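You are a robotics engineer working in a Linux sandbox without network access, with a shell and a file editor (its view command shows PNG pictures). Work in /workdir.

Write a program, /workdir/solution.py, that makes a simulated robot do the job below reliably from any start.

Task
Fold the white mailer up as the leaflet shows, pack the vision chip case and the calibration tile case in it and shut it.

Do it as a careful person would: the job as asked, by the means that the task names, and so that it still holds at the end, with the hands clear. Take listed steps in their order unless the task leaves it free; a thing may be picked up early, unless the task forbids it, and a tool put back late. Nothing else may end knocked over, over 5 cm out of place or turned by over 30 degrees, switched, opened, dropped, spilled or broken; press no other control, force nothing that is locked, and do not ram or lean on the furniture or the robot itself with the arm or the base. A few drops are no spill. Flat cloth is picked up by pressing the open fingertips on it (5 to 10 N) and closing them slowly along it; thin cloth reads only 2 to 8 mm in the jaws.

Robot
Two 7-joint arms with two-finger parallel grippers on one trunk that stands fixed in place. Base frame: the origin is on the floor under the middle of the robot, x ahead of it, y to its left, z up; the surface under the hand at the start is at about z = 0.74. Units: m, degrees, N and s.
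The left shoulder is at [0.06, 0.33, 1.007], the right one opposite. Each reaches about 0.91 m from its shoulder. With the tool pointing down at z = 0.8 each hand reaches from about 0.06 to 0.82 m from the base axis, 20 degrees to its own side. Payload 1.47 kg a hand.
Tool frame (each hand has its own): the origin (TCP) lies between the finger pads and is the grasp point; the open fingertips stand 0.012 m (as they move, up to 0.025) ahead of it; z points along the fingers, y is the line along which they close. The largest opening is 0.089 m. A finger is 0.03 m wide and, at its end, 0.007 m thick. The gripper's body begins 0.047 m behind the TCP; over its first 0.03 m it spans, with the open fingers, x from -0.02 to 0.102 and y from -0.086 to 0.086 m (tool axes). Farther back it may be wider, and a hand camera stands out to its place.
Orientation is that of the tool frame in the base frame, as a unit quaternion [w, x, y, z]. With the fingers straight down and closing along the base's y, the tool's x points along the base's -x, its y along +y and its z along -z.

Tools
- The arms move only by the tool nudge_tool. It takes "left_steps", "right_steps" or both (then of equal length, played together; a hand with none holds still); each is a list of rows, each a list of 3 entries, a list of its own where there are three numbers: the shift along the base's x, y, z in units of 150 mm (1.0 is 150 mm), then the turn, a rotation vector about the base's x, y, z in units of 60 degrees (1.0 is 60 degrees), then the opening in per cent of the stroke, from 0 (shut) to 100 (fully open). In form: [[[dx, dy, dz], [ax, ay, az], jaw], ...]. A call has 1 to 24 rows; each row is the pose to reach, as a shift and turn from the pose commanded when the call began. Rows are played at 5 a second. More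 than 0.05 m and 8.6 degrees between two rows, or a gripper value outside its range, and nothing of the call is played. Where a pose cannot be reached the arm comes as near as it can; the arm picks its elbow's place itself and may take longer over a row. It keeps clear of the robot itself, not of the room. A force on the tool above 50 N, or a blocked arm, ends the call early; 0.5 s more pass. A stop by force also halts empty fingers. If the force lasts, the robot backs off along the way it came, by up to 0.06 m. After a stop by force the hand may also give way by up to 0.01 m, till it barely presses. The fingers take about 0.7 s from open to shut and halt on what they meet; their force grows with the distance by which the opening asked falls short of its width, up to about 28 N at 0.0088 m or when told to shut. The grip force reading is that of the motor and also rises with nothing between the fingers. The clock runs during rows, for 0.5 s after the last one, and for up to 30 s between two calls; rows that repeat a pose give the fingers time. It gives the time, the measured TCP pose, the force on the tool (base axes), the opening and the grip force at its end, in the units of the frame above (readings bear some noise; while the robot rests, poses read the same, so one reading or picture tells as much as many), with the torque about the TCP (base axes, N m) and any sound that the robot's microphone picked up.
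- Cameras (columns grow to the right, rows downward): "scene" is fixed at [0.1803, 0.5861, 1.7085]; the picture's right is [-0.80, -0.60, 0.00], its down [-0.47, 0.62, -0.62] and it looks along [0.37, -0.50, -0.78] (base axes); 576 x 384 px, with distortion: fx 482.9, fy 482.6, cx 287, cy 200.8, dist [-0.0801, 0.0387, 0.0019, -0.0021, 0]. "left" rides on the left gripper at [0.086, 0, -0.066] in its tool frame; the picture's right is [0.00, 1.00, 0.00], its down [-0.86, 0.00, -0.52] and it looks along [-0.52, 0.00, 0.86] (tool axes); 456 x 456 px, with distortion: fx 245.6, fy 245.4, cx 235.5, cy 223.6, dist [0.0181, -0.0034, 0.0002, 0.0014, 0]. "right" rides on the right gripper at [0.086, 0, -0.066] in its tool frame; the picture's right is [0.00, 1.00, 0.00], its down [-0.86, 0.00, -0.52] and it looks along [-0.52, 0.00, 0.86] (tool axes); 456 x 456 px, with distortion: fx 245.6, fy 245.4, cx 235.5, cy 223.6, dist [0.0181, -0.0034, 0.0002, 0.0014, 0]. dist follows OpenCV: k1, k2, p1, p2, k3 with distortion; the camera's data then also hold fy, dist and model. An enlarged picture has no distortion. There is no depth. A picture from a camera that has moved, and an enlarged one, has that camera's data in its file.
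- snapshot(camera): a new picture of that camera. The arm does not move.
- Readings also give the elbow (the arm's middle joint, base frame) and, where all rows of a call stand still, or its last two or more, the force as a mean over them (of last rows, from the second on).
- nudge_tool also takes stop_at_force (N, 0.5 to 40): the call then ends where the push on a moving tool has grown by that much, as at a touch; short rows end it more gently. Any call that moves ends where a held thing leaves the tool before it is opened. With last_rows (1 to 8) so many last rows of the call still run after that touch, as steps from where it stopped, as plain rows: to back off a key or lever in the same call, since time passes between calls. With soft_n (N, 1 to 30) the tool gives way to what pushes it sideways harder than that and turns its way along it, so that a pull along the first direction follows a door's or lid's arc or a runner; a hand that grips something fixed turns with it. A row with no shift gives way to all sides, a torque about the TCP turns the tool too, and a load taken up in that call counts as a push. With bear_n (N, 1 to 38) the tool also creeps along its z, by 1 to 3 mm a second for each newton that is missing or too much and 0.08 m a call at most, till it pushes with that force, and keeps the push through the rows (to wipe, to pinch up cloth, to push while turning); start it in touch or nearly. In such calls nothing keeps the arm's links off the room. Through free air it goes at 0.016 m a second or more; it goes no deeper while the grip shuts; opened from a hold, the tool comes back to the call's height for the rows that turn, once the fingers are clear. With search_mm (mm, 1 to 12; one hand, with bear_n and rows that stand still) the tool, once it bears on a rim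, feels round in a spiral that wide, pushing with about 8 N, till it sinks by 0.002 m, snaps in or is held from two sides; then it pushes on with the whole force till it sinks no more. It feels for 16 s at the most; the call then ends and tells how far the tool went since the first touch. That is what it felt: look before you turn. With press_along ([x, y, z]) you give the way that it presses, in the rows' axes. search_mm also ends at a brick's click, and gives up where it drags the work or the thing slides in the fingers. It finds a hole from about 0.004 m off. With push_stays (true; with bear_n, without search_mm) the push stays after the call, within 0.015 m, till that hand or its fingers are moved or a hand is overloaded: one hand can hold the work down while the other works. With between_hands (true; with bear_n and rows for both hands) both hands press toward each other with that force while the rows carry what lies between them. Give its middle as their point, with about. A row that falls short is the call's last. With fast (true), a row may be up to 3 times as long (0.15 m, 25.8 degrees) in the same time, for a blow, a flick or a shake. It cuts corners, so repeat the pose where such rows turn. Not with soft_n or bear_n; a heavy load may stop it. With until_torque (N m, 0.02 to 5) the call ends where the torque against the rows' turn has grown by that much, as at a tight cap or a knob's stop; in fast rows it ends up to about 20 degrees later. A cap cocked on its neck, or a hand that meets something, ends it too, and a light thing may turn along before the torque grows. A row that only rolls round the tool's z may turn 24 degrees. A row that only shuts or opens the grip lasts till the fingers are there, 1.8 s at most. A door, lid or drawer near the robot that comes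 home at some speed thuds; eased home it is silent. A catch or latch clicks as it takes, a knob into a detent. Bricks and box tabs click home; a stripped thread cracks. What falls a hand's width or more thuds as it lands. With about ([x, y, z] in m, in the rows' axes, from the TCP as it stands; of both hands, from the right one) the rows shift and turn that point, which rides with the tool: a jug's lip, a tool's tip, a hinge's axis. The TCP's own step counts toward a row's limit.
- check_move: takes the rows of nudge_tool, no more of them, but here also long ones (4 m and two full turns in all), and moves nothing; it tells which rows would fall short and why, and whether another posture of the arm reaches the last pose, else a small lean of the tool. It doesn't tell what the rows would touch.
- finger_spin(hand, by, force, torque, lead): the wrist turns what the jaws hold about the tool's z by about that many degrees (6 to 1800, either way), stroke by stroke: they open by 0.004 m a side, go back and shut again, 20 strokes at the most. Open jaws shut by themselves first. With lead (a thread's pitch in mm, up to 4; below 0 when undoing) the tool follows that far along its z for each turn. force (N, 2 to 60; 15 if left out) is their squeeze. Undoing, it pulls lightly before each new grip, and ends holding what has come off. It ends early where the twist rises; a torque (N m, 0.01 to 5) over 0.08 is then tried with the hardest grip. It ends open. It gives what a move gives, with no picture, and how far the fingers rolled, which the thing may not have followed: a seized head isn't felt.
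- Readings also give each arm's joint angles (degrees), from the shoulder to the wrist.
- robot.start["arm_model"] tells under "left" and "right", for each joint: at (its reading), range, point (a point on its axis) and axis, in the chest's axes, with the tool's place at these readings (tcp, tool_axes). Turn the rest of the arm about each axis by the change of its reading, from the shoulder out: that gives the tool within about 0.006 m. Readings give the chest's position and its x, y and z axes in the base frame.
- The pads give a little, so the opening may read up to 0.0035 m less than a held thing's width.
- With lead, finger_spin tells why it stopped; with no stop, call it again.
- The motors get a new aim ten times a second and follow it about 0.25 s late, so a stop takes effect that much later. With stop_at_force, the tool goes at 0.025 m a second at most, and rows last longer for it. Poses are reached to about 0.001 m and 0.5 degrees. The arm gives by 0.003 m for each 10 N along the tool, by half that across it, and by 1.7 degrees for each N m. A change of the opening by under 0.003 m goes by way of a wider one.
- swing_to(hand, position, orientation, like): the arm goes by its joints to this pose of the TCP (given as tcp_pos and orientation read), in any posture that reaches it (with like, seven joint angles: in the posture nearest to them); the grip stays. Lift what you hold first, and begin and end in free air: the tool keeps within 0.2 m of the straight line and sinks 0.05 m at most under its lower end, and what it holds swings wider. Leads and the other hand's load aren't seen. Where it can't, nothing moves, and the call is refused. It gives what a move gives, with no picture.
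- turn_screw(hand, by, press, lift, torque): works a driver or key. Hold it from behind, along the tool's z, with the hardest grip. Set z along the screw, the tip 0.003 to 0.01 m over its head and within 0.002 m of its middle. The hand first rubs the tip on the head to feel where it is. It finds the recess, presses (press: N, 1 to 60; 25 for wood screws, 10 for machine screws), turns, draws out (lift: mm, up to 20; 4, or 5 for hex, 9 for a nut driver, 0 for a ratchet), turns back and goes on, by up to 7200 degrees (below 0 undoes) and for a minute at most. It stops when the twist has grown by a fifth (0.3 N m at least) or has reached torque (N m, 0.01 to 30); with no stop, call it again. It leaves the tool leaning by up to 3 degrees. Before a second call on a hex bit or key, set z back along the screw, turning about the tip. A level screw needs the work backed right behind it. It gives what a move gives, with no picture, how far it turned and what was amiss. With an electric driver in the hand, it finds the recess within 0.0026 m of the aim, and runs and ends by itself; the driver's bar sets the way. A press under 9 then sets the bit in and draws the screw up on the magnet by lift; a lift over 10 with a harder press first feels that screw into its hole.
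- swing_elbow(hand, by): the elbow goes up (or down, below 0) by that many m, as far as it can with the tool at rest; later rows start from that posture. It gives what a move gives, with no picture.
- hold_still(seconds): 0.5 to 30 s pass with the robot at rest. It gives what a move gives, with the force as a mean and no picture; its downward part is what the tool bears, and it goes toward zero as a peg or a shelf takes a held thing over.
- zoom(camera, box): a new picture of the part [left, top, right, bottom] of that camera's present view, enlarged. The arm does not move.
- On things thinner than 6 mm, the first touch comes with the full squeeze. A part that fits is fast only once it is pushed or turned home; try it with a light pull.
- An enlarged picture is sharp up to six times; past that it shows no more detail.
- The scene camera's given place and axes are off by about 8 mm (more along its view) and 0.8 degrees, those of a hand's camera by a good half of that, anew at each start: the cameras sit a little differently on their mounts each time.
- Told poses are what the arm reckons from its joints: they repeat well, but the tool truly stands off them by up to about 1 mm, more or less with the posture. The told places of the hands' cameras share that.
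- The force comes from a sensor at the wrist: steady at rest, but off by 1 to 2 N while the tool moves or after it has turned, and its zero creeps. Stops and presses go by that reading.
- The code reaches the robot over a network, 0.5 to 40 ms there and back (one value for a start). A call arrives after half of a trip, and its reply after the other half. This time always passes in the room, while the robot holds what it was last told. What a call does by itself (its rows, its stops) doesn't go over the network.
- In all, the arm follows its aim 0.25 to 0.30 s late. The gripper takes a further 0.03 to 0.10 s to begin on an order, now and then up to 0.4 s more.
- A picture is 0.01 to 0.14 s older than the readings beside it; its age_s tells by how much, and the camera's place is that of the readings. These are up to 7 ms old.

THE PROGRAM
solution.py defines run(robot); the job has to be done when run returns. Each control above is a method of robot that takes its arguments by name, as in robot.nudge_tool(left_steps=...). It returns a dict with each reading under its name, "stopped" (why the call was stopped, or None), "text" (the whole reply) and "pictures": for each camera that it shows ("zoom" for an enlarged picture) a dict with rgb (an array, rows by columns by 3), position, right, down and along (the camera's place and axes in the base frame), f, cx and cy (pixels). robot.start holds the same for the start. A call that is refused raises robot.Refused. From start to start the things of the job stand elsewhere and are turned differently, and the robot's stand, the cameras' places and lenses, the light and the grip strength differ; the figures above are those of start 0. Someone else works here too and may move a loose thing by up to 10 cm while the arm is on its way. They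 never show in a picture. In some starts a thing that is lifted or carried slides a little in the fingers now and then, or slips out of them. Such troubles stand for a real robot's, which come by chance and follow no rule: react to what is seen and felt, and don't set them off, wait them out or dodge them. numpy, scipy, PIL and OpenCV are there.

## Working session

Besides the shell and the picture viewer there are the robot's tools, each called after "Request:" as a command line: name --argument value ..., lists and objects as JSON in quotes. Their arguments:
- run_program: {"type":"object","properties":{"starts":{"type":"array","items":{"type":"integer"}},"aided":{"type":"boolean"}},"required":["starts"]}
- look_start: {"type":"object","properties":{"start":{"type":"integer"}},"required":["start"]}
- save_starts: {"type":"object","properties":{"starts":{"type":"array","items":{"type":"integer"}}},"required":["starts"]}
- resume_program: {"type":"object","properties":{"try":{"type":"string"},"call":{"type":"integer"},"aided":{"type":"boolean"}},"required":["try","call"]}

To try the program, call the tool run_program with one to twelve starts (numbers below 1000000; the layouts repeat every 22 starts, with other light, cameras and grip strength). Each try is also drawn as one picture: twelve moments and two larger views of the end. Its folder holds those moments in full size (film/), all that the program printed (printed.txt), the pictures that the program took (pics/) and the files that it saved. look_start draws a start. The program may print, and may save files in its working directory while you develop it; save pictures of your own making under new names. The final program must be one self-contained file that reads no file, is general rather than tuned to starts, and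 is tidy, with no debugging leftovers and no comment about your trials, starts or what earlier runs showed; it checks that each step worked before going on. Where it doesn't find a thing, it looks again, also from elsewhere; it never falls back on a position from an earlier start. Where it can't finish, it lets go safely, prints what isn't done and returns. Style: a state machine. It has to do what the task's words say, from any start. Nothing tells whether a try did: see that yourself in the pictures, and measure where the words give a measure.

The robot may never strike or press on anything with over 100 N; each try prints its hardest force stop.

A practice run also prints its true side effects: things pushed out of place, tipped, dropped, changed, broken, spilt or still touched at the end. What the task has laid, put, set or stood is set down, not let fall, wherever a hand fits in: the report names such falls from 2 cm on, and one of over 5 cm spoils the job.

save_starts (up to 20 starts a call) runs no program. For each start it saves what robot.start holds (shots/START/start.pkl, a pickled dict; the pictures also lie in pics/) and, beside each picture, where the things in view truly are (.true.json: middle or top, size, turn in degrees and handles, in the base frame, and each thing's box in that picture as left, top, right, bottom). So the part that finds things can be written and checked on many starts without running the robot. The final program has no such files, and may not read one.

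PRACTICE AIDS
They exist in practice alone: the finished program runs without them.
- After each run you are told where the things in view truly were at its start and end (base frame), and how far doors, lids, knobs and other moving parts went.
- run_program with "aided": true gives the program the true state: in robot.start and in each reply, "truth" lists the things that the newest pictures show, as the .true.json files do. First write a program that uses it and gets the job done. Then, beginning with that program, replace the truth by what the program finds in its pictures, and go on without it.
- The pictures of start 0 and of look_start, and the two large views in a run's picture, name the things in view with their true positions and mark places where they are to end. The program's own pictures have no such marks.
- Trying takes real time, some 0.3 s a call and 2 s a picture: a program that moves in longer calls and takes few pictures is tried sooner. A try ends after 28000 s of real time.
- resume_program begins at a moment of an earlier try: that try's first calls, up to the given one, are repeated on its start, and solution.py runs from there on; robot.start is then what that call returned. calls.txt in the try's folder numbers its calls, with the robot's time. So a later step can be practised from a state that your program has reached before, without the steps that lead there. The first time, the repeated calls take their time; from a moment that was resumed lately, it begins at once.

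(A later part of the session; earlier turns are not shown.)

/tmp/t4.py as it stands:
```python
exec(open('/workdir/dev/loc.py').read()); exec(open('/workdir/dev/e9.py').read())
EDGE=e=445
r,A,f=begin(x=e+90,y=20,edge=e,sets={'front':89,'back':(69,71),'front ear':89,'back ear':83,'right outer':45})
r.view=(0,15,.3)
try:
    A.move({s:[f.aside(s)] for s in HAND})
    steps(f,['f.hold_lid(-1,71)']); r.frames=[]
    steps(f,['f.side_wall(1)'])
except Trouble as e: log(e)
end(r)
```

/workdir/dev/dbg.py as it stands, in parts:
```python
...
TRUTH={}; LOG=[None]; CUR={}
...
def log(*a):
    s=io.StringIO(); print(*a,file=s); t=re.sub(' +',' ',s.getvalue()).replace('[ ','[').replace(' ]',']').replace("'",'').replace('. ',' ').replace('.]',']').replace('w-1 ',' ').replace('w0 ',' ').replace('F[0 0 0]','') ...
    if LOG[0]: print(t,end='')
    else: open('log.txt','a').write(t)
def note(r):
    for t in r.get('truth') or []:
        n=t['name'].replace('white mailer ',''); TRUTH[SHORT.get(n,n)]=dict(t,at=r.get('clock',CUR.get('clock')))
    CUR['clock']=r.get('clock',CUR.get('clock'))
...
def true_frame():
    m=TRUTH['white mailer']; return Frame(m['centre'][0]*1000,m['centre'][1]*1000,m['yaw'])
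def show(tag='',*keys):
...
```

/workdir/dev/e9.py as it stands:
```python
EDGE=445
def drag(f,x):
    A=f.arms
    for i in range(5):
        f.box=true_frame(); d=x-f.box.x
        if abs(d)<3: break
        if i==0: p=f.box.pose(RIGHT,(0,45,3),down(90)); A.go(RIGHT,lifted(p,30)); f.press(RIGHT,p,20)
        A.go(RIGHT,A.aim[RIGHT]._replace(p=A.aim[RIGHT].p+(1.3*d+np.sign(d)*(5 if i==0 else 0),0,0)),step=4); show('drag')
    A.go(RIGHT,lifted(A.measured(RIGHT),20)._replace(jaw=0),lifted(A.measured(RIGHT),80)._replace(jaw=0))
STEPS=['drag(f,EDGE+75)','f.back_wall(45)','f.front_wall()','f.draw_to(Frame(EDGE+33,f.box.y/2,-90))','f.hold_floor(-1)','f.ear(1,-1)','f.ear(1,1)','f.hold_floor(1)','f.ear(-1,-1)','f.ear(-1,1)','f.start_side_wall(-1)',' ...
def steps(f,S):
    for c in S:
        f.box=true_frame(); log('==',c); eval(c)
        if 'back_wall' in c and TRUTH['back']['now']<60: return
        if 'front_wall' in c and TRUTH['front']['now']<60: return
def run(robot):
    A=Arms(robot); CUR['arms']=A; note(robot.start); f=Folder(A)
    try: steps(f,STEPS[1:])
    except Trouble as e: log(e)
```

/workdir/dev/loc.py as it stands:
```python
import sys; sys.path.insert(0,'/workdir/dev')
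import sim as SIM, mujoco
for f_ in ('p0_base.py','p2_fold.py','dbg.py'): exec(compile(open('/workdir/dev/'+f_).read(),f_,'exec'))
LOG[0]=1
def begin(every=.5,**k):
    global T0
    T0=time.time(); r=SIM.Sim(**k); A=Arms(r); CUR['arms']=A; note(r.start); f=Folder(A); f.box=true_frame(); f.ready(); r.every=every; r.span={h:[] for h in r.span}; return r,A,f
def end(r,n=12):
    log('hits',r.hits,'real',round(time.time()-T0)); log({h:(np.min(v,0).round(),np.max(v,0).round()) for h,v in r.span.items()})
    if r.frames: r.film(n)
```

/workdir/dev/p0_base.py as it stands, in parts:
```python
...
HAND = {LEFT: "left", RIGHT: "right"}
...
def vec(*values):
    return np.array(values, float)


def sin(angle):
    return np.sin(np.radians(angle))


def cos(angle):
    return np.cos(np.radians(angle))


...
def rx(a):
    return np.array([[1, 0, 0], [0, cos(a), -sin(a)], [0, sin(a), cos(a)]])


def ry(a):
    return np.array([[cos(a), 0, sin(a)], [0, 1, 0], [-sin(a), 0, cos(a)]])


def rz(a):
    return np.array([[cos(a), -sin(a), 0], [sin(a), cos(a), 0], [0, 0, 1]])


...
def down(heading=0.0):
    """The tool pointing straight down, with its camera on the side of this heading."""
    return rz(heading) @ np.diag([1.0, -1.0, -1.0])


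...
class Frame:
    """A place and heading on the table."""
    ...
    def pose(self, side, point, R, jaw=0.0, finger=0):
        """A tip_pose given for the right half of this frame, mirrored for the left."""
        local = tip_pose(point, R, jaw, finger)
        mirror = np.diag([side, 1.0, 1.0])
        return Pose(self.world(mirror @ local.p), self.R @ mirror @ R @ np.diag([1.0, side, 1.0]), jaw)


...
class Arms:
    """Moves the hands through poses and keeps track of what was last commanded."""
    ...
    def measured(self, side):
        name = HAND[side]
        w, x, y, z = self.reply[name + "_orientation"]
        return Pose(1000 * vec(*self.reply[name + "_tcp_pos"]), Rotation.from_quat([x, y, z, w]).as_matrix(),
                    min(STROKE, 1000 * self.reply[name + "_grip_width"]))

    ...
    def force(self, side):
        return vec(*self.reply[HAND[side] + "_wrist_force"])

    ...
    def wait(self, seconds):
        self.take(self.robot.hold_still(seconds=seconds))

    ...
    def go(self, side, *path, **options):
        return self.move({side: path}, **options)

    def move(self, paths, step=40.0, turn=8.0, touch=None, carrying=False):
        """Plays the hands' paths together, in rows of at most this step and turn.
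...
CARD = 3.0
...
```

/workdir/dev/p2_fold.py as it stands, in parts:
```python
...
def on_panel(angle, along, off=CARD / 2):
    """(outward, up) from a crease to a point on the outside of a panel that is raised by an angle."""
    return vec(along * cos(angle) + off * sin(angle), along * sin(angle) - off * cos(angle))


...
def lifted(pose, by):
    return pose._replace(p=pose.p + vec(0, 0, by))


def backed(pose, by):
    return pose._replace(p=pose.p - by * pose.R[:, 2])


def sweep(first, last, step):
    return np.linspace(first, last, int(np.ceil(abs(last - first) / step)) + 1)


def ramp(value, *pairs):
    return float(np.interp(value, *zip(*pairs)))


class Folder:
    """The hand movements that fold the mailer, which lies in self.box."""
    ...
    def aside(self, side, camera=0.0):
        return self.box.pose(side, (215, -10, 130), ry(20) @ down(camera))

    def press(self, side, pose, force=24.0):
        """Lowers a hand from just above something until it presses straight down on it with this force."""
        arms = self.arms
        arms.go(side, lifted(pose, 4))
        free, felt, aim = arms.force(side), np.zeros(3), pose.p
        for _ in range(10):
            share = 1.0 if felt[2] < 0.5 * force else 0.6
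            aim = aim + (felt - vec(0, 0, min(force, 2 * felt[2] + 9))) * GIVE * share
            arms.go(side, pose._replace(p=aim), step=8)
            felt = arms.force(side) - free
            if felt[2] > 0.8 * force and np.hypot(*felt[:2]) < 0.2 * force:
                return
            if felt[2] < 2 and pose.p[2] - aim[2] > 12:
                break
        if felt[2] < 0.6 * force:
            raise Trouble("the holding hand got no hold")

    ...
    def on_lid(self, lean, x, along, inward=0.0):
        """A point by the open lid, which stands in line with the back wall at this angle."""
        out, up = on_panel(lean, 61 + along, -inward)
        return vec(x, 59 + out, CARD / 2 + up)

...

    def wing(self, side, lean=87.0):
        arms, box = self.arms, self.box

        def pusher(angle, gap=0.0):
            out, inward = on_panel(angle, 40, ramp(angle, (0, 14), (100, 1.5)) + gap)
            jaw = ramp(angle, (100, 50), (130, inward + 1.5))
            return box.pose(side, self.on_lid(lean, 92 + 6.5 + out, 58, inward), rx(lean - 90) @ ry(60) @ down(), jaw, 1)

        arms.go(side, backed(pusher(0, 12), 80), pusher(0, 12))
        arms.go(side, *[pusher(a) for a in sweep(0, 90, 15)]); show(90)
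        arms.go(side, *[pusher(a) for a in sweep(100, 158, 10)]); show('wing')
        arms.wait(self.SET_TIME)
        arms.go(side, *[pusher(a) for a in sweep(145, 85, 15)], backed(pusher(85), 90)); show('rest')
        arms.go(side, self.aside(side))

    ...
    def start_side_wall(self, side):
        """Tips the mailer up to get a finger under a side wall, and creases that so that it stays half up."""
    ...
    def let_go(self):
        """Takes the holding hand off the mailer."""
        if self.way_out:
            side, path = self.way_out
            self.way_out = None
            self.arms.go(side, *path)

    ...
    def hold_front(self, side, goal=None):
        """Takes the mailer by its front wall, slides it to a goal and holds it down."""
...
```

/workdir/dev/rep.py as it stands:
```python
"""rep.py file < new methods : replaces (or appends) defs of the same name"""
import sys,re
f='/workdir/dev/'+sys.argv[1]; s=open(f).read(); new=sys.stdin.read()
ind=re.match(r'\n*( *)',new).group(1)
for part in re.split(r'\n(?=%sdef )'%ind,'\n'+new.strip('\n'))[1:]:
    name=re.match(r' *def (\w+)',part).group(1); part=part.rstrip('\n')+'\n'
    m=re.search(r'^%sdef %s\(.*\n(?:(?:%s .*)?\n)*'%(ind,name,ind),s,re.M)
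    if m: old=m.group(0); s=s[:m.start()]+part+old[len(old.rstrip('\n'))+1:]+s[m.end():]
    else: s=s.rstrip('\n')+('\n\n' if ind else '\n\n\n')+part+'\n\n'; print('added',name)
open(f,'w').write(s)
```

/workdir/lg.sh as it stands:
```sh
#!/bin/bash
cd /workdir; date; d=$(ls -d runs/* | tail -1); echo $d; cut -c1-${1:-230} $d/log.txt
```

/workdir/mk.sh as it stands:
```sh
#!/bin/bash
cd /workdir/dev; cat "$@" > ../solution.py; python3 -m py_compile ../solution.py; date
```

```bash
cd /workdir && python3 dev/rep.py p2_fold.py <<'E'
    def side_wall(self, side):
        """Raises a side wall and rolls its inner wall over the ears until its tabs are home."""
        arms, box = self.arms, self.box

        def hand(x, z, jaw=0.0, tilt=0.0):
            return box.pose(side, (x, -8, z), ry(tilt) @ rx(4) @ down(270), jaw, 1)

        def lifter(angle, gap=0.0):
            out, up = on_panel(angle, 126)
            return hand(103.2 + out + 18 + gap, up - 22)

        def roll(angle):
            """The point on the inner wall's outside that is pushed when it is rolled over by this angle."""
            along, off = ramp(angle, (25, 35), (80, 47)), ramp(angle, (0, 19), (25, 10), (90, 1.5))
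            up, inward = on_panel(min(90, 0.7 * angle), 6.6, 0) + on_panel(angle, along, off)
            return 103.2 - inward, max(62.7 + up, 21)

        def squeezer(angle):
            """The tabs have to slide over the floor, so the last of the way leads a little upward."""
            x, z = roll(angle)
            tilt = ramp(angle, (110, 6), (150, -10))
            return hand(x, z, (104.7 - x) * cos(tilt) - (62.7 - z) * sin(tilt) + ramp(angle, (110, 8), (160, 2), (180, 0)), tilt)

        over = [box.pose(side, (170, -25, 150), down(camera)) for camera in (20, 140, 260)]
        arms.go(side, *over, lifted(lifter(40, 4), 70), lifter(40, 4))
        arms.go(side, *[lifter(a) for a in sweep(46, 90, 8)]); show(90)
        arms.go(side, *[hand(*roll(a)) for a in sweep(10, 95, 12)]); show('flat')
        arms.go(side, *[hand(*roll(95), jaw, -6) for jaw in sweep(0, 80, 14)], hand(*roll(110), 80, 6)); show('open')
        for a in sweep(112, 180, 10):
            arms.go(side, squeezer(a)); show(round(a))
        arms.go(side, arms.aim[side]._replace(jaw=0)); show('squeeze')
        arms.go(side, hand(100, 18)); show('upright')
        arms.go(side, hand(100, 13, 0, 3)); show('down')
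        arms.go(side, hand(100, 18), hand(88, 18, 24)); show('open')
        arms.go(side, backed(arms.aim[side], 80), *over[::-1], self.aside(side)); show('rest')
E
python3 /tmp/t4.py
```

```text
== f.hold_lid(-1,71)
pinch 14.1 l[-74 87 76]w3 F[0 0 0.2] r[214 -8 130]  @533,19,-90 back=69 front=89 lbe=83 lfe=89 lid=2 rbe=83 rfe=89 ro=45
hold 16.0 l[-74 60 81]w3 F[-1.9 0.1 10.6] r[214 -8 130]  @533,19,-90 back=88 lid=5 rbe=86
== f.side_wall(1)
90 24.1 l[-73 59 81]w3 F[-1.5 -0.2 10] r[123 -7 104] F[0.7 -0 0.5] @533,19,-90 rbe=89 ri=4 ro=86 rt=4
flat 26.4 l[-73 59 81]w3 F[-1 0.6 9.8] r[51 -7 64] F[1.6 -0.1 2.2] @533,19,-90 ri=10 ro=90 rt=82
open 28.7 l[-73 59 81]w3 F[-1 0.4 9.8] r[90 -7 48]w80 F[-0.9 -0.1 2.4] @533,19,-90 ri=12 ro=86 rt=96
112 29.4 l[-73 59 81]w3 F[-1 0.1 9.8] r[81 -7 47]w58 F[-0.3 0.2 1.8] @533,19,-90 ri=16 rt=95
122 30.1 l[-73 59 81]w3 F[-0.9 0.4 9.7] r[81 -7 41]w55 F[-1.1 0.1 2.3] @533,19,-90 ri=24
131 30.8 l[-73 59 81]w3 F[-0.9 0.5 9.7] r[83 -7 36]w51 F[-1.8 0.4 1.9] @533,19,-90 ri=28 ro=88 rt=100
141 31.5 l[-73 59 81]w3 F[-0.9 0.4 9.6] r[87 -7 32]w47 F[-1 -0.2 2.7] @533,19,-90 ri=36
151 32.2 l[-73 59 81]w3 F[-0.9 0.3 9.6] r[91 -7 28]w42 F[-1.2 -0.1 2.9] @533,19,-90 ri=43 rt=103
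161 32.9 l[-73 59 81]w3 F[-0.9 0.3 9.7] r[93 -7 27]w34 F[-1.5 0 3.1] @533,18,-90 ri=51 ro=90
170 33.6 l[-73 59 81]w3 F[-0.4 0.5 9.6] r[95 -7 27]w29 F[-2.2 -0.5 3.4] @533,18,-90 ri=66 rt=94
180 34.3 l[-73 59 81]w3 F[-0.3 0.6 9.3] r[100 -7 27]w21 F[0.1 -3.7 8.9] @534,18,-90 ri=101 rt=70
squeeze 35.0 l[-73 59 81]w3 F[-0.6 0.7 9.2] r[103 -7 28]w14 F[5 -5.5 12.2] @534,19,-90 ri=114 rt=66
 ! 35.9 [heard: a click]
upright 35.9 l[-73 57 81]w3 F[-2.1 0.4 9.3] r[100 -6 26]w9 F[5.4 -8 18.9] @536,20,-90 back=91 lid=3 ri=90 rt=90
down 36.6 l[-73 57 81]w3 F[-2.7 1.7 8.7] r[100 -6 25]w10 F[10.1 -16.2 33.4] @537,20,-90 
open 37.5 l[-73 57 81]w3 F[-3.8 0.6 9.4] r[102 -12 18]w24  @537,20,-90 
rest 43.9 l[-73 56 81]w3 F[-3.3 0.8 9.2] r[216 -14 130]  @537,20,-90 
hits {(left palm, left wing): (13.8, 9.7)} real 10
{left: (([-41., 6., 9., 93., 25., 51., -144]), ([-6., 62., 47., 125., 60., 69., 77])), right: (([4., 6., -9., 112., -17., 30., -160]), ([31., 27., 19., 129., 27., 50., 81]))}
```

```bash
cd /workdir && python3 - <<'E'
s=open('dev/p2_fold.py').read()
s=s.replace("""        arms.go(side, hand(100, 18)); show('upright')
        arms.go(side, hand(100, 13, 0, 3)); show('down')
        arms.go(side, hand(100, 18), hand(88, 18, 24)); show('open')""","""        arms.go(side, hand(100, 23)); show('upright')
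        arms.go(side, hand(100, 20, 0, 3)); show('down')
        arms.go(side, hand(100, 23), hand(88, 23, 24)); show('open')""")
open('dev/p2_fold.py','w').write(s)
E
cat > dev/e11.py <<'E'
STEPS=['f.side_wall(1)','f.hold_front(1)','f.start_side_wall(-1)','f.side_wall(-1)']
def run(robot):
    A=arms=Arms(robot); CUR['arms']=A; note(robot.start); f=self=Folder(A); box=f.box=true_frame(); side=-1
    def pinch(angle, jaw=0.0):
        return box.pose(side, self.on_lid(angle, 73, 18), rx(angle - 90) @ ry(85) @ down(180), jaw)
    way = [self.aside(side, camera) for camera in (0, 90, 180)]
    self.way_out = side, [pinch(93), pinch(84, 50), backed(pinch(84, 50), 80)] + way[::-1]
    A.aim[-1]=lifted(Frame(540,18,-90).pose(side, self.on_lid(93, 73, 18), rx(3) @ ry(85) @ down(180), 0),-5)
    try:
        for c in STEPS:
            f.box=true_frame(); log('==',c); eval(c)
            if c=='f.side_wall(1)':
                if TRUTH['right inner']['now']<70: return
                f.let_go(); A.aim[-1]=A.measured(-1)
        f.let_go()
        show('all')
    except Trouble as e: log(e)
E
./mk.sh p0_base.py p2_fold.py dbg.py e9.py e11.py && python3 -c "import solution"
```

```text
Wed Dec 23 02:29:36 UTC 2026
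```

Request:
resume_program --try "022_start8" --call 78 --aided true

```text
start 8: the program ran to its end; ended at 260 s after 44 calls; force stops 0; side effects: none; picture: runs/023_start8/film.png
truly, at the start (base frame, m): white mailer middle [0.57, 0.041, 0.741], turned -92.0 degrees; vision chip case middle [0.654, 0.415, 0.749], turned 53.0 degrees; white mailer inside top [0.574, 0.041, 0.743], turned -92.0 degrees; calibration tile case middle [0.701, -0.238, 0.749], turned 135.0 degrees; white mailer left front ear middle [0.487, 0.17, 0.741], turned to -0.0 degrees (shut 90.0, open 0.0); white mailer left inner wall middle [0.578, 0.242, 0.741], turned to 0.0 degrees (shut 90.0, open 0.0); white mailer left wall top middle [0.576, 0.209, 0.741], turned to 0.0 degrees (shut 90.0, open 0.0); white mailer left outer wall middle [0.575, 0.175, 0.741], turned to -0.0 degrees (shut 90.0, open 0.0); white mailer right front ear middle [0.478, -0.082, 0.741], turned to -0.0 degrees (shut 90.0, open 0.0); white mailer right inner wall middle [0.563, -0.16, 0.741], turned to 0.0 degrees (shut 90.0, open 0.0); white mailer right wall top middle [0.565, -0.127, 0.741], turned to 0.0 degrees (shut 90.0, open 0.0); white mailer right outer wall middle [0.566, -0.093, 0.741], turned to -0.0 degrees (shut 90.0, open 0.0); white mailer front wall middle [0.481, 0.044, 0.741], turned to -0.0 degrees (shut 90.0, open 0.0); white mailer left back ear middle [0.663, 0.164, 0.741], turned to 0.0 degrees (shut 90.0, open 0.0); white mailer right back ear middle [0.654, -0.088, 0.741], turned to 0.0 degrees (shut 90.0, open 0.0); white mailer back wall middle [0.66, 0.038, 0.741], turned to -0.0 degrees (shut 90.0, open 0.0)
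truly, at the end (base frame, m): white mailer middle [0.541, 0.011, 0.741], turned -91.0 degrees; vision chip case middle [0.654, 0.415, 0.749], turned 53.0 degrees; calibration tile case middle [0.701, -0.238, 0.749], turned 135.0 degrees; white mailer left lid wing middle [0.616, 0.124, 0.86], turned to -0.1 degrees (shut 90.0, open 0.0); white mailer right lid wing middle [0.611, -0.105, 0.86], turned to 0.1 degrees (shut 90.0, open 0.0); white mailer right wall top middle [0.539, -0.089, 0.803], turned to 78.1 degrees (shut 90.0, open 0.0); white mailer left outer wall middle [0.543, 0.115, 0.772], turned to 89.7 degrees (shut 90.0, open 0.0); white mailer right outer wall middle [0.539, -0.092, 0.772], turned to 89.6 degrees (shut 90.0, open 0.0); white mailer left inner wall middle [0.543, 0.108, 0.774], turned to 103.6 degrees (shut 90.0, open 0.0); white mailer right inner wall middle [0.539, -0.085, 0.774], turned to 101.0 degrees (shut 90.0, open 0.0); white mailer right front ear middle [0.506, -0.088, 0.771], turned to 89.5 degrees (shut 90.0, open 0.0); white mailer left back ear middle [0.579, 0.111, 0.773], turned to 89.5 degrees (shut 90.0, open 0.0); white mailer right back ear middle [0.576, -0.089, 0.773], turned to 89.5 degrees (shut 90.0, open 0.0); white mailer lid middle [0.613, 0.01, 0.859], turned to 0.6 degrees (shut 90.0, open 0.0); white mailer tuck flap middle [0.622, 0.01, 0.943], turned to -0.2 degrees (shut 90.0, open 0.0); white mailer front wall middle [0.482, 0.013, 0.772], turned to 89.7 degrees (shut 90.0, open 0.0)
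truly, parts that move: white mailer left front ear turns from 90 (shut) to 0 (open) degrees: -0 at the start, -63.8 to 158.7 on the way, 89.5 at the end; white mailer left inner wall turns from 90 (shut) to 0 (open) degrees: 0 at the start, 0 to 107.5 on the way, 103.6 at the end; white mailer left wall top turns from 90 (shut) to 0 (open) degrees: 0 at the start, 0 to 90.4 on the way, 75.5 at the end; white mailer left outer wall turns from 90 (shut) to 0 (open) degrees: -0 at the start, -0 to 90.4 on the way, 89.7 at the end; white mailer right front ear turns from 90 (shut) to 0 (open) degrees: -0 at the start, -63.8 to 159.5 on the way, 89.5 at the end; white mailer right inner wall turns from 90 (shut) to 0 (open) degrees: 0 at the start, 0 to 108 on the way, 101 at the end; white mailer right wall top turns from 90 (shut) to 0 (open) degrees: 0 at the start, 0 to 98.8 on the way, 78.1 at the end; white mailer right outer wall turns from 90 (shut) to 0 (open) degrees: -0 at the start, -0 to 90.4 on the way, 89.6 at the end
```

```bash
cd /workdir && ./lg.sh 170
```

```text
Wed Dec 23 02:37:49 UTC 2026
runs/023_start8
== f.side_wall(1)
90 182.2 l[-77 59 83]w3 F[-0.9 1.1 15.6] r[123 -8 104] F[0.9 -0.4 -0.2] @537,14,-90 back=89 lbe=83 lfe=90 lid=4 rbe=89 rfe=90 ri=4 ro=84 rt=4
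flat 184.6 l[-77 60 83]w3 F[-1.1 1.2 15.4] r[50 -6 64] F[-0.3 0.8 1.4] @536,14,-90 front=90 ri=12 ro=90 rt=80
open 187.0 l[-77 60 83]w3 F[-1.9 0.7 15.6] r[92 -7 47]w80 F[0 0.3 1.7] @536,14,-90 ri=20 ro=84 rt=90
112 188.3 l[-77 59 83]w3 F[-1.1 1.2 15.3] r[82 -8 46]w59 F[-1.3 -0.8 1.2] @537,14,-90 ri=24
122 189.0 l[-77 59 83]w3 F[-1.1 1.2 15.4] r[84 -7 41]w55 F[-0 -0.8 2.6] @537,14,-90 ri=39 rt=84
131 190.3 l[-77 59 83]w3 F[-1.2 1.1 15.4] r[86 -8 35]w51 F[-0.5 0.9 1.5] @537,14,-90 ri=50 ro=86 rt=82
141 191.1 l[-77 59 83]w3 F[-0.4 1.3 15.2] r[89 -8 30]w47 F[-1.8 0.1 0.5] @537,14,-90 rt=89
151 192.4 l[-77 59 83]w3 F[-0.8 1.1 15.2] r[93 -8 26]w42 F[-1.3 -0.7 0.5] @537,14,-90 ri=55 ro=89 rt=95
161 193.7 l[-78 58 83]w3 F[-0.6 1.2 15.3] r[95 -8 25]w35 F[-2.2 0.8 0.2] @538,13,-90 ri=57 rt=99
170 194.5 l[-77 57 83]w3 F[-0.2 1.2 14.7] r[97 -8 25]w29 F[-3.2 0.5 1.5] @538,13,-90 ri=65 rt=96
180 195.3 l[-76 59 83]w3 F[0.3 1.6 14.9] r[100 -9 26]w22 F[-3.8 0.9 4] @538,13,-89 ri=95 ro=90 rt=74
squeeze 196.7 l[-76 59 83]w3 F[0.7 2.1 14.3] r[103 -10 26]w14 F[2.3 -2 6.5] @538,13,-89 ri=108 rt=72
upright 198.2 l[-76 59 83]w3 F[0 1 14.9] r[101 -9 25]w10 F[0.7 0.5 3.9] @538,13,-89 
down 199.0 l[-76 59 83]w3 F[0.6 1.5 14.6] r[100 -9 25]w10 F[0.9 -2.5 10.6] @538,13,-89 
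open 200.2 l[-76 59 83]w3 F[0.1 1 14.9] r[99 -10 23]w24 F[0.2 -0.1 -0.2] @538,13,-89 ri=103 rt=76
rest 204.9 l[-76 58 83]w3 F[-0.7 0.6 15.1] r[213 -14 130] F[1.1 -0.8 -0.2] @538,13,-89 
== f.hold_front(1)
pinch 213.2 l[-219 -17 131] F[0.4 0.9 1.3] r[37 -60 32]w3 F[1.5 -1 0.1] @540,10,-91 back=83 lid=1
hold 214.1 l[-217 -18 131] F[0.5 1 1.3] r[38 -59 32]w3 F[3 -4.5 12.1] @541,11,-91 
== f.start_side_wall(-1)
tipped 216.5 l[-258 -40 12] F[0.5 0.9 1.5] r[38 -46 74]w3 F[1.1 -0.8 -0.1] @549,11,-91 tilt22 front=86
under 217.3 l[-222 -41 12] F[-0.6 0.9 1.4] r[37 -47 74]w3 F[2.9 -0.7 0.4] @550,10,-91 tilt22 lo=3
down 219.2 l[-222 -36 13] F[-0.1 1.1 1.5] r[37 -60 32]w3 F[4.5 -3.4 12.5] @544,10,-91 front=90 li=6 lo=12 lt=7
up 221.6 l[-115 -23 104] F[-0.2 1.4 1.6] r[37 -60 32]w3 F[4 -2.6 11.9] @544,10,-91 lbe=89 lo=85
rest 227.3 l[-228 -32 143] F[0.3 0.9 1.1] r[38 -60 31]w3 F[3.4 -2.2 11.5] @544,11,-91 li=1 lt=1
== f.side_wall(-1)
90 234.2 l[-123 -8 104] F[-0.6 -0.2 -0.7] r[37 -60 31]w3 F[2.1 -0.5 8.8] @544,11,-91 li=4 lt=4
flat 236.6 l[-49 -8 63] F[-0.2 0.1 1.7] r[37 -60 31]w3 F[2 -0.3 7.9] @544,11,-91 li=13 lo=90 lt=81
open 238.9 l[-91 -7 46]w80 F[0.7 0.6 1.7] r[37 -59 31]w3 F[2.9 -1.3 9] @543,11,-91 li=24 lo=87 lt=86 ri=101 rt=78
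112 240.2 l[-82 -8 45]w59 F[-0.2 -0.2 0.9] r[37 -59 31]w3 F[2.2 -1 9.1] @543,11,-91 li=27
122 241.6 l[-82 -8 40]w55 F[1.8 0.2 0.6] r[37 -59 31]w3 F[2.6 -1.1 8.7] @543,11,-91 li=33 lt=89
131 242.3 l[-86 -7 34]w52 F[0.7 -0.8 0.9] r[37 -59 31]w3 F[2.1 -1.1 8.8] @543,11,-91 li=43
141 243.6 l[-88 -7 30]w47 F[1.3 -0.2 0.7] r[38 -59 31]w3 F[1.8 -0.3 7.1] @543,12,-91 li=51
151 244.9 l[-92 -7 26]w42 F[1.4 -0.8 0.3] r[38 -59 31]w3 F[1.8 -1.2 8.6] @543,12,-91 li=60 lo=89 lt=90
161 246.2 l[-95 -8 23]w35 F[1.6 -0.3 -0.3] r[37 -59 31]w3 F[1.5 -0.4 7.2] @543,12,-91 li=67
170 247.6 l[-98 -7 24]w28 F[2.4 -0.3 2] r[37 -60 31]w3 F[1.1 -1.1 8.4] @543,12,-91 li=79 lt=86
180 248.9 l[-99 -7 24]w21 F[2.4 -0.7 3] r[37 -60 31]w3 F[-0.3 -0.4 7.8] @543,13,-91 li=99 lo=90 lt=72
squeeze 249.6 l[-102 -6 24]w14 F[0 -0.8 3.5] r[37 -59 30]w3 F[0.5 -0.6 7.5] @543,12,-91 li=108
upright 251.2 l[-100 -6 23]w10 F[-0.9 0.6 2.8] r[37 -59 30]w3 F[0.7 -0.1 7] @543,12,-91 
down 251.9 l[-100 -6 23]w10 F[-0.9 -0.9 9.7] r[37 -59 30]w3 F[0.3 0.5 5.3] @543,12,-91 
open 253.1 l[-99 -7 23]w24 F[0.1 -0.1 -0.5] r[37 -59 30]w3 F[0.4 -0.1 7.3] @543,12,-91 li=104 lt=75
rest 257.8 l[-214 -9 129] F[0.2 1.2 1.6] r[37 -60 30]w3 F[2.5 -2.9 10] @543,12,-91 
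all 260.4 l[-215 -7 129] F[0.3 1 1.5] r[215 -11 130] F[1 -1 -0.2] @541,11,-91 back=83? front=90? lbe=90 lfe=90 li=104 lo=90 lt=76 lw=-0 lid=1? rbe=90 rfe=90 ri=101 ro=90 
```

```bash
cd /workdir && python3 - <<'E'
s=open('dev/p2_fold.py').read()
s=s.replace("""        arms.go(side, hand(100, 23)); show('upright')
        arms.go(side, hand(100, 20, 0, 3)); show('down')
        arms.go(side, hand(100, 23), hand(88, 23, 24)); show('open')
        arms.go(side, backed(arms.aim[side], 80), *over""","""        arms.go(side, hand(100, 24)); show('upright')
        arms.go(side, hand(88, 24, 24), hand(88, 76, 24), hand(98, 76)); show('open')
        self.press(side, hand(98, 66)); show('home')
        arms.go(side, hand(98, 100), *over""")
open('dev/p2_fold.py','w').write(s)
E
python3 dev/rep.py p2_fold.py <<'E'
    def hold_rim(self, side):
        """Holds the mailer down by the top of a side wall, clear of where the lid's wing comes in."""
        self.let_go()
        on_rim = self.box.pose(side, (109, -22, 62), ry(22) @ down())
        self.way_out = side, [lifted(on_rim, 8), backed(on_rim, 50), self.aside(side)]
        self.arms.go(side, *self.way_out[1][::-1])
        self.press(side, on_rim); show('hold')

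    def tuck(self, side, lean=85.0):
        arms, box = self.arms, self.box

        def pinch(angle, jaw=0.0):
            along, inward = on_panel(angle, 33, 0)
            return box.pose(side, self.on_lid(lean, 58, 115 + along, inward), rx(angle + lean - 90) @ ry(80) @ down(), jaw)

        arms.go(side, box.pose(side, (230, 40, 190), ry(60) @ down(), 60), backed(pinch(0, 60), 90), pinch(0, 60))
        arms.go(side, pinch(0)); show('pinch')
        arms.go(side, *[pinch(a) for a in sweep(0, 60, 8)]); show(60)
        arms.go(side, *[pinch(a) for a in sweep(60, 95, 8)]); show(95)
        arms.go(side, *[pinch(a) for a in sweep(95, 50, 8)], pinch(50, 30), backed(pinch(50, 30), 130)); show('rest')

    def shut(self, side):
        """Takes the lid and its tuck flap between the open fingers, leads the flap in and presses the lid down."""
        arms, box = self.arms, self.box

        def spot(lid, along, tuck=0.0, beyond=0.0):
            out, up = on_panel(90 + lid, along, 0) + on_panel(90 + lid + tuck, beyond)
            return vec(10, 62 + out, 62.5 + up)

        def on_tuck(lid, tuck, gap=0.0):
            tilt, beyond = ramp(lid, (0, -15), (30, 0), (70, 28)), ramp(lid, (0, 36), (70, 30))
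            jaw = (beyond * sin(tuck) + CARD + gap) / cos(lid - tilt)
            return box.pose(side, spot(lid, 115, tuck, beyond), rx(tilt) @ down(), jaw, 1)

        def on_top(lid, tilt, jaw):
            return box.pose(side, spot(lid, 77), rx(tilt) @ down(), jaw, -1)

        start = on_tuck(-5, 35, 30)
        arms.go(side, box.pose(side, (200, 30, 250), down(), start.jaw), lifted(start, 40), start); show('over')
        arms.go(side, *[on_tuck(-3, a, ramp(a, (70, 25), (100, 4))) for a in sweep(45, 100, 10)]); show('bent')
        arms.go(side, *[on_tuck(a, 104) for a in sweep(0, 24, 5)]); show(24)
        arms.go(side, *[on_tuck(a, ramp(a, (24, 104), (50, 111))) for a in sweep(27, 50, 4)]); show(50)
        arms.go(side, *[on_tuck(a, 111) for a in sweep(53, 70, 3)]); show('in')
        arms.go(side, on_top(71, 28, 60), on_top(73, 14, 70), on_top(76, 0, 70)); show('free')
        arms.go(side, on_top(80, -18, 70), on_top(84, -18, 70), on_top(85, -18, 0), on_top(86, 0, 0)); show('84')
        self.press(side, on_top(88, 0, 0), 12); show('down')
        arms.wait(10); show('set')
        arms.go(side, on_top(80, 0, 0), lifted(on_top(80, 0, 0), 60), step=6); show('rest')
E
sed -i 's/def wing(self, side, lean=87.0)/def wing(self, side, lean=86.0)/' dev/p2_fold.py
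cat > /tmp/t5.py <<'E'
exec(open('/workdir/dev/loc.py').read()); exec(open('/workdir/dev/e9.py').read())
EDGE=e=445
r,A,f=begin(x=e+90,y=20,edge=e,sets={'front':(90,92),'back':(88,71),'front ear':(90,89),'back ear':(90,83),'outer':(90,54),'top':(90,57),'inner':(90,60)},latch=('left','right'))
r.view=(-20,25,.5)
try:
    A.move({s:[f.aside(s)] for s in HAND})
    steps(f,['f.hold_front(1,Frame(520,70,-90))','f.tuck(-1)','f.wing(-1)','f.hold_rim(-1)','f.wing(1)'])
    if len(sys.argv)>1: r.frames=[]
    steps(f,['f.shut(1)','f.let_go()']); A.wait(5); show('all')
except Trouble as e: log(e)
end(r,16)
E
python3 /tmp/t5.py
```

```text
added hold_rim
== f.hold_front(1,Frame(520,70,-90))
pinch 10.1 l[-215 -10 130]  r[38 -59 32]w3 F[-0.1 -0.1 0.1] @535,20,-90 back=84 front=90 lbe=90 lfe=90 li=90 lo=89 lt=90 rbe=90 rfe=90 ri=90 ro=89 rt=90
hold 12.0 l[-164 0 130]  r[38 -59 32]w3 F[3.8 -3.4 11.6] @524,72,-90 
== f.tuck(-1)
pinch 15.6 l[-57 77 209] F[-0.4 -1.6 -0.3] r[38 -59 32]w3 F[1.4 -1 9.5] @524,72,-90 tilt1 
60 17.9 l[-57 46 195]w3 F[0.3 -0.6 0] r[38 -59 32]w3 F[-0.3 3.1 6.3] @525,72,-90 tilt1 lid=4 tuck=56
95 19.6 l[-57 40 177]w3 F[0 -0.5 1.1] r[38 -59 32]w3 F[0.9 -1.4 8.3] @525,72,-90 lid=6 tuck=90
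rest 22.5 l[-185 34 216]w30  r[38 -59 32]w3 F[1.1 -2.3 8.9] @524,72,-90 tilt2 lid=0 tuck=46
== f.wing(-1)
90 26.7 l[-110 57 121]w50 F[-7.8 3.2 0.3] r[38 -59 32]w3 F[3.9 -2.7 10.2] @525,71,-90 tilt2 back=92 lw=41 lid=12 tuck=44
wing 28.6 l[-79 56 120]w19 F[-6.8 0.9 0.2] r[38 -59 31]w3 F[8.7 -2 12.9] @529,65,-93 back=88 lw=147 lid=0
rest 36.7 l[-185 55 166]w50  r[38 -59 32]w3 F[2.4 -1.2 8.8] @525,71,-90 back=84 lw=93
== f.hold_rim(-1)
hold 50.1 l[-110 -17 61] F[-3.2 -20.5 46.6] r[215 -12 130]  @519,70,-89 
== f.wing(1)
90 54.1 l[-112 -17 61] F[-5.7 -17.2 43.1] r[105 55 121]w50 F[4.6 0.6 1.4] @519,70,-90 tilt2 back=92 lid=6 rw=69
wing 56.0 l[-112 -17 61] F[-5.2 -14.9 41] r[65 62 121]w18 F[4 -0.1 1.6] @520,70,-90 tilt3 back=84 lid=2 rw=152
rest 64.1 l[-112 -16 61] F[0 -2.1 27.1] r[183 57 166]w50  @520,70,-90 rw=94
== f.shut(1)
 ! 68.9 [right hand out of reach 0.017 [28 60 18 19 -9 112 126]]
over 68.9 l[-112 -16 60] F[0.2 0.4 24.3] r[28 54 190]w54  @521,70,-90 
 ! 70.8 [right hand out of reach 0.030 [31 65 13 19 -3 109 127]]
bent 70.8 l[-112 -16 60] F[0.2 0.7 24] r[13 49 168]w44 F[0.1 0.4 0.2] @521,70,-90 tuck=39
 ! 72.1 [right hand out of reach 0.042 [35 79 8 -3 -1 116 128], force over 50 N]
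a move was force over 50 N
hits {(right palm, tuck): (26.2, 42.4), (right link1, tuck): (71.4, 36.9)} real 13
{left: (([-54., 5., 9., 91., 21., 34., -59]), ([-6., 44., 42., 135., 80., 83., 81])), right: (([-29., 5., -1., -3., -4., 29., 56]), ([38., 86., 35., 126., 64., 120., 128]))}
```

```bash
cd /workdir && sed -i 's/ramp(lid, (0, -15), (30, 0), (70, 28))/ramp(lid, (0, -10), (30, 3), (70, 28))/' dev/p2_fold.py && python3 - <<'E'
s=open('/tmp/t5.py').read()
s=s.replace("['f.hold_front(1,Frame(520,70,-90))','f.tuck(-1)','f.wing(-1)','f.hold_rim(-1)','f.wing(1)']","['f.hold_rim(-1)','f.wing(1)','f.hold_rim(1)','f.wing(-1)','f.tuck(-1)']").replace("x=e+90,y=20","x=e+80,y=90").replace('shut(1)','shut(-1)').replace("(-20,25,.5)","(60,25,.5)")
open('/tmp/t5.py','w').write(s)
s=open('dev/p2_fold.py').read()
s=s.replace("            felt = arms.force(side) - free\n","            felt = arms.force(side) - free; show('p')\n")
open('dev/p2_fold.py','w').write(s)
E
python3 /tmp/t5.py 1
```

```text
== f.hold_rim(-1)
p 10.9 l[-109 -22 62] F[-1.1 -4.6 10.4] r[214 -11 130]  @526,89,-90 back=84 front=90 lbe=90 lfe=90 li=90 lo=90 lt=90 rbe=90 rfe=90 ri=90 ro=90 rt=90
p 11.6 l[-108 -22 62] F[-2.5 -11.4 26.1] r[214 -12 130]  @528,89,-90 
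p 12.3 l[-110 -22 62] F[0.5 1.7 13.5] r[214 -12 130]  @528,89,-90 tilt1 
p 13.0 l[-109 -22 62] F[-1.7 -8.5 27.1] r[214 -12 130]  @528,89,-90 
p 13.7 l[-110 -22 62] F[0.4 2.2 16.2] r[214 -12 130]  @528,89,-90 tilt1 
p 14.4 l[-109 -22 62] F[-1.3 -6.3 27.1] r[214 -12 130]  @528,89,-90 
p 15.1 l[-111 -22 62] F[0.4 2.3 18] r[214 -12 130]  @528,89,-90 tilt1 
p 15.8 l[-110 -22 62] F[-0.8 -4.6 26.7] r[214 -11 130]  @528,89,-90 
hold 15.8 l[-110 -22 62] F[-0.8 -4.6 26.7] r[214 -11 130]  @528,89,-90 
== f.wing(1)
90 19.8 l[-112 -22 61] F[-4.8 -6.2 28.1] r[105 55 121]w50 F[4 0.2 1.3] @528,89,-90 tilt3 back=92 lid=3 rw=69
wing 21.7 l[-112 -22 62] F[-4.8 -6 28.2] r[65 63 121]w18 F[4.2 -0.1 1.9] @528,89,-90 tilt3 back=84 lid=1 rw=151
rest 29.8 l[-110 -21 62] F[0.4 0.8 21.8] r[182 57 166]w50  @528,89,-91 tilt1 lid=-1 rw=93
== f.hold_rim(1)
p 36.3 l[-214 -13 130]  r[109 -22 62] F[1.5 -3.5 8.1] @528,91,-90 
p 37.0 l[-213 -15 130]  r[108 -22 62] F[4.6 -8.9 22.7] @530,92,-90 
p 37.7 l[-213 -15 130]  r[109 -22 62] F[-0.5 -1.1 15.7] @530,92,-90 
p 38.4 l[-213 -15 130]  r[108 -22 62] F[2.5 -5.6 22.7] @530,92,-90 
p 39.1 l[-213 -14 130]  r[109 -22 62] F[0.4 -1.6 19.5] @530,92,-90 
hold 39.1 l[-213 -14 130]  r[109 -22 62] F[0.4 -1.6 19.5] @530,92,-90 
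== f.wing(-1)
90 43.1 l[-104 55 121]w50 F[-4 0.3 1] r[111 -22 61] F[5.1 -5.1 23.4] @530,92,-90 tilt2 back=92 lw=71 lid=3
wing 45.0 l[-65 62 121]w18 F[-4.1 0 1.6] r[111 -22 62] F[4.4 -4.8 23.3] @530,92,-90 tilt3 back=84 lw=152 lid=1
rest 53.1 l[-182 59 166]w50  r[110 -22 62] F[-0.4 0.1 18.1] @529,93,-89 tilt1 lw=94 lid=-1
== f.tuck(-1)
pinch 58.4 l[-58 77 210]w3 F[0 0.1 -0.1] r[110 -22 62] F[-0.4 0.6 17.7] @529,93,-89 tilt1 lid=2
60 60.7 l[-47 44 195] F[7.2 -1.8 -9.1] r[116 -36 60] F[-2.5 -3.8 24.9] @534,101,-85 tilt3 back=88 lid=4 tuck=53
95 62.4 l[-54 -6 175]w2 F[3.1 -5.6 0.3] r[113 -62 60] F[-0.7 3.9 13.1] @571,94,-90 tilt5 back=84 lid=28 tuck=63
rest 65.3 l[-184 -9 216]w30  r[113 -66 60] F[0.6 -0.6 15.9] @572,95,-89 tilt8 lid=10 tuck=28
== f.shut(-1)
 ! 69.9 [left hand out of reach 0.011 [16 59 18 21 -12 111 114]]
over 69.9 l[-10 82 204]w54  r[113 -66 60] F[0.8 -0.6 15.8] @572,95,-89 tilt8 
 ! 71.8 [left hand out of reach 0.034 [21 75 15 -3 -12 119 112]]
bent 71.8 l[-9 21 98]w43 F[1.4 -0.1 3.3] r[114 -65 59] F[-0.7 2.8 12.7] @572,95,-89 tilt7 back=92 lid=52
 ! 72.9 [left hand out of reach 0.345 [22 86 9 -3 -6 125 111], force over 50 N]
a move was force over 50 N
hits {} real 11
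{left: (([-71., 4., 4., -3., -13., 37., -55]), ([24., 91., 55., 134., 71., 128., 112])), right: (([-32., 7., 4., 93., 17., 27., 58]), ([13., 41., 41., 125., 64., 60., 104]))}
```

```bash
cd /workdir && python3 - <<'E'
import re
s=open('dev/p2_fold.py').read()
s=s.replace("; show('p')","")
i=s.index("    def hold_rim"); s=s[:i]
s+='''    def back_up(self, side):
        """Sets a hand behind the back wall, so that the mailer cannot slide away."""
        self.let_go()
        behind = self.box.pose(side, (52, 81, 50), rz(5) @ ry(65) @ down(90))
        near = behind._replace(p=behind.p + 12 * self.box.R[:, 1])
        self.way_out = side, [near, backed(near, 80), self.aside(side, 90), self.aside(side)]
        self.arms.go(side, *self.way_out[1][::-1], behind); show('hold')
'''
s=s.replace("return vec(10, 62 + out, 62.5 + up)","return vec(-45, 62 + out, 62.5 + up)")
open('dev/p2_fold.py','w').write(s)
s=open('/tmp/t5.py').read()
s=s.replace("['f.hold_rim(-1)','f.wing(1)','f.hold_rim(1)','f.wing(-1)','f.tuck(-1)']","['f.hold_front(-1)','f.wing(1)','f.hold_front(1)','f.wing(-1)','f.tuck(-1)','f.let_go()','f.back_up(1)']").replace("x=e+80,y=90","x=e+80,y=120")
open('/tmp/t5.py','w').write(s)
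E
python3 /tmp/t5.py 1
```

```text
== f.hold_front(-1)
pinch 10.1 l[-38 -59 32]w3 F[0.2 -0.1 0.4] r[215 -10 130]  @525,120,-90 back=84 front=90 lbe=90 lfe=90 li=90 lo=89 lt=90 rbe=90 rfe=90 ri=90 ro=89 rt=90
hold 11.0 l[-38 -59 32]w3 F[-3.4 -8.8 21.1] r[214 -14 130]  @529,119,-90 tilt1 
== f.wing(1)
90 15.0 l[-38 -59 32]w3 F[-1.6 -4.6 16.2] r[108 56 121]w50 F[6.3 3.1 0.2] @530,119,-90 tilt2 back=92 lid=15 rw=36
wing 16.9 l[-38 -59 31]w3 F[-3.3 -4 15.6] r[68 60 122]w18 F[2.9 1.1 2] @531,121,-89 lid=20 rw=20
rest 25.0 l[-38 -59 32]w3 F[1.1 -2.4 11.6] r[181 56 166]w50  @530,117,-90 tilt2 lid=10 rw=16
== f.hold_front(1)
pinch 31.3 l[-216 -17 130]  r[40 -59 32]w3 F[0 -0.2 -0.1] @530,119,-90 back=84
hold 32.2 l[-214 -21 130]  r[40 -59 32]w3 F[3.4 -3.4 11] @533,121,-91 tilt1 
== f.wing(-1)
90 36.2 l[-104 56 123]w50 F[-3.8 3.5 1.6] r[40 -59 31]w3 F[2.2 -1.3 8.8] @533,122,-90 tilt2 back=92 lw=16 lid=24
wing 38.1 l[-68 62 124]w18 F[-7.2 -2 8.2] r[40 -59 31]w3 F[2 -2.1 9.1] @534,121,-91 back=90 lw=10 lid=22
rest 46.2 l[-180 59 166]w50  r[40 -59 31]w3 F[-0.9 -2.4 7.9] @532,124,-90 tilt1 lw=4 lid=10
== f.tuck(-1)
pinch 51.5 l[-57 77 210]w3 F[-0.1 -0.4 -0.2] r[40 -59 32]w3 F[0.1 -3 9.2] @532,124,-90 back=84 lid=2
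60 53.8 l[-58 43 195]w-0 F[1.1 -0.2 4.4] r[40 -59 32]w3 F[-1 -0.7 1.4] @534,122,-90 tilt1 lid=5 tuck=55
95 55.5 l[-58 38 177]w3 F[0 -1.6 1.4] r[40 -59 32]w3 F[-0.3 -1.6 7.4] @534,122,-90 lid=10 tuck=87
rest 58.4 l[-187 32 216]w30  r[40 -59 32]w3 F[0.8 -1.5 8.9] @533,122,-90 tilt2 tuck=43
== f.let_go()
== f.back_up(1)
hold 64.7 l[-190 35 216]w30  r[52 82 50]  @530,120,-91 
== f.shut(-1)
over 69.3 l[45 82 204]w54  r[52 82 50]  @530,120,-91 
bent 71.2 l[45 55 176]w43 F[-1.3 -1.5 7.1] r[52 82 50] F[-0.6 1.1 -0.5] @530,120,-91 tilt1 lid=14 tuck=79
24 72.9 l[45 7 151]w40 F[-1.2 -3.2 6.1] r[52 82 50] F[-0.2 0.8 -0.4] @530,119,-90 lid=38 rw=13 tuck=89
50 74.8 l[45 -24 113]w40 F[0.1 -5.5 4] r[52 82 50] F[-0.3 4.2 -1.2] @534,118,-91 lid=64 rw=7
in 76.7 l[45 -37 84]w43 F[-1.8 -10.2 10.1] r[52 81 50] F[-0.4 7.4 -2.2] @538,116,-92 lw=-5 lid=81 rw=-4 tuck=78
free 78.4 l[46 -46 86]w70 F[-1.3 0.4 4.9] r[52 81 50] F[-0.1 1.2 -0.1] @532,120,-91 lw=-3 lid=79 tuck=52
84 80.5 l[47 -8 76] F[-0.2 1.7 7.4] r[50 83 50]  @530,120,-92 li=87 lt=93 lw=-12 lid=87 ri=87 rt=93 rw=-12 tuck=47
down 86.1 l[47 -9 69] F[-0.3 1.1 16.4] r[49 83 50]  @530,119,-92 lw=-17 lid=92 rw=-18 tuck=37
set 96.1 l[47 -10 68] F[-0.5 -0.4 16.4] r[49 84 50]  @529,119,-92 tuck=31
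rest 99.4 l[46 5 137]  r[46 100 50]  @515,121,-95 li=89 lt=91 lw=2 lid=58 ri=89 rt=91 rw=11 tuck=46
== f.let_go()
all 108.3 l[46 4 137]  r[215 22 130]  @516,121,-95 back=84 front=91 lbe=90 lfe=90 li=89 lo=90 lt=91 lw=2 lid=57 rbe=90 rfe=90 ri=89 ro=90 rt=91 rw=12 tuck=46
hits {(left wrist, tuck): (15.8, 3.1), (right link1, right wing): (16.2, 3.0), (right wrist, tuck): (35.6, 3.0), (left link-1, left wing): (37.1, 13.2), (right box, right wing): (71.7, 4.9)} real 25
{left: (([-72., 5., -3., 60., -55., 17., -51]), ([27., 48., 56., 138., 65., 91., 170])), right: (([-33., 8., 5., 90., -7., 32., -31]), ([20., 61., 47., 123., 62., 57., 136]))}
```

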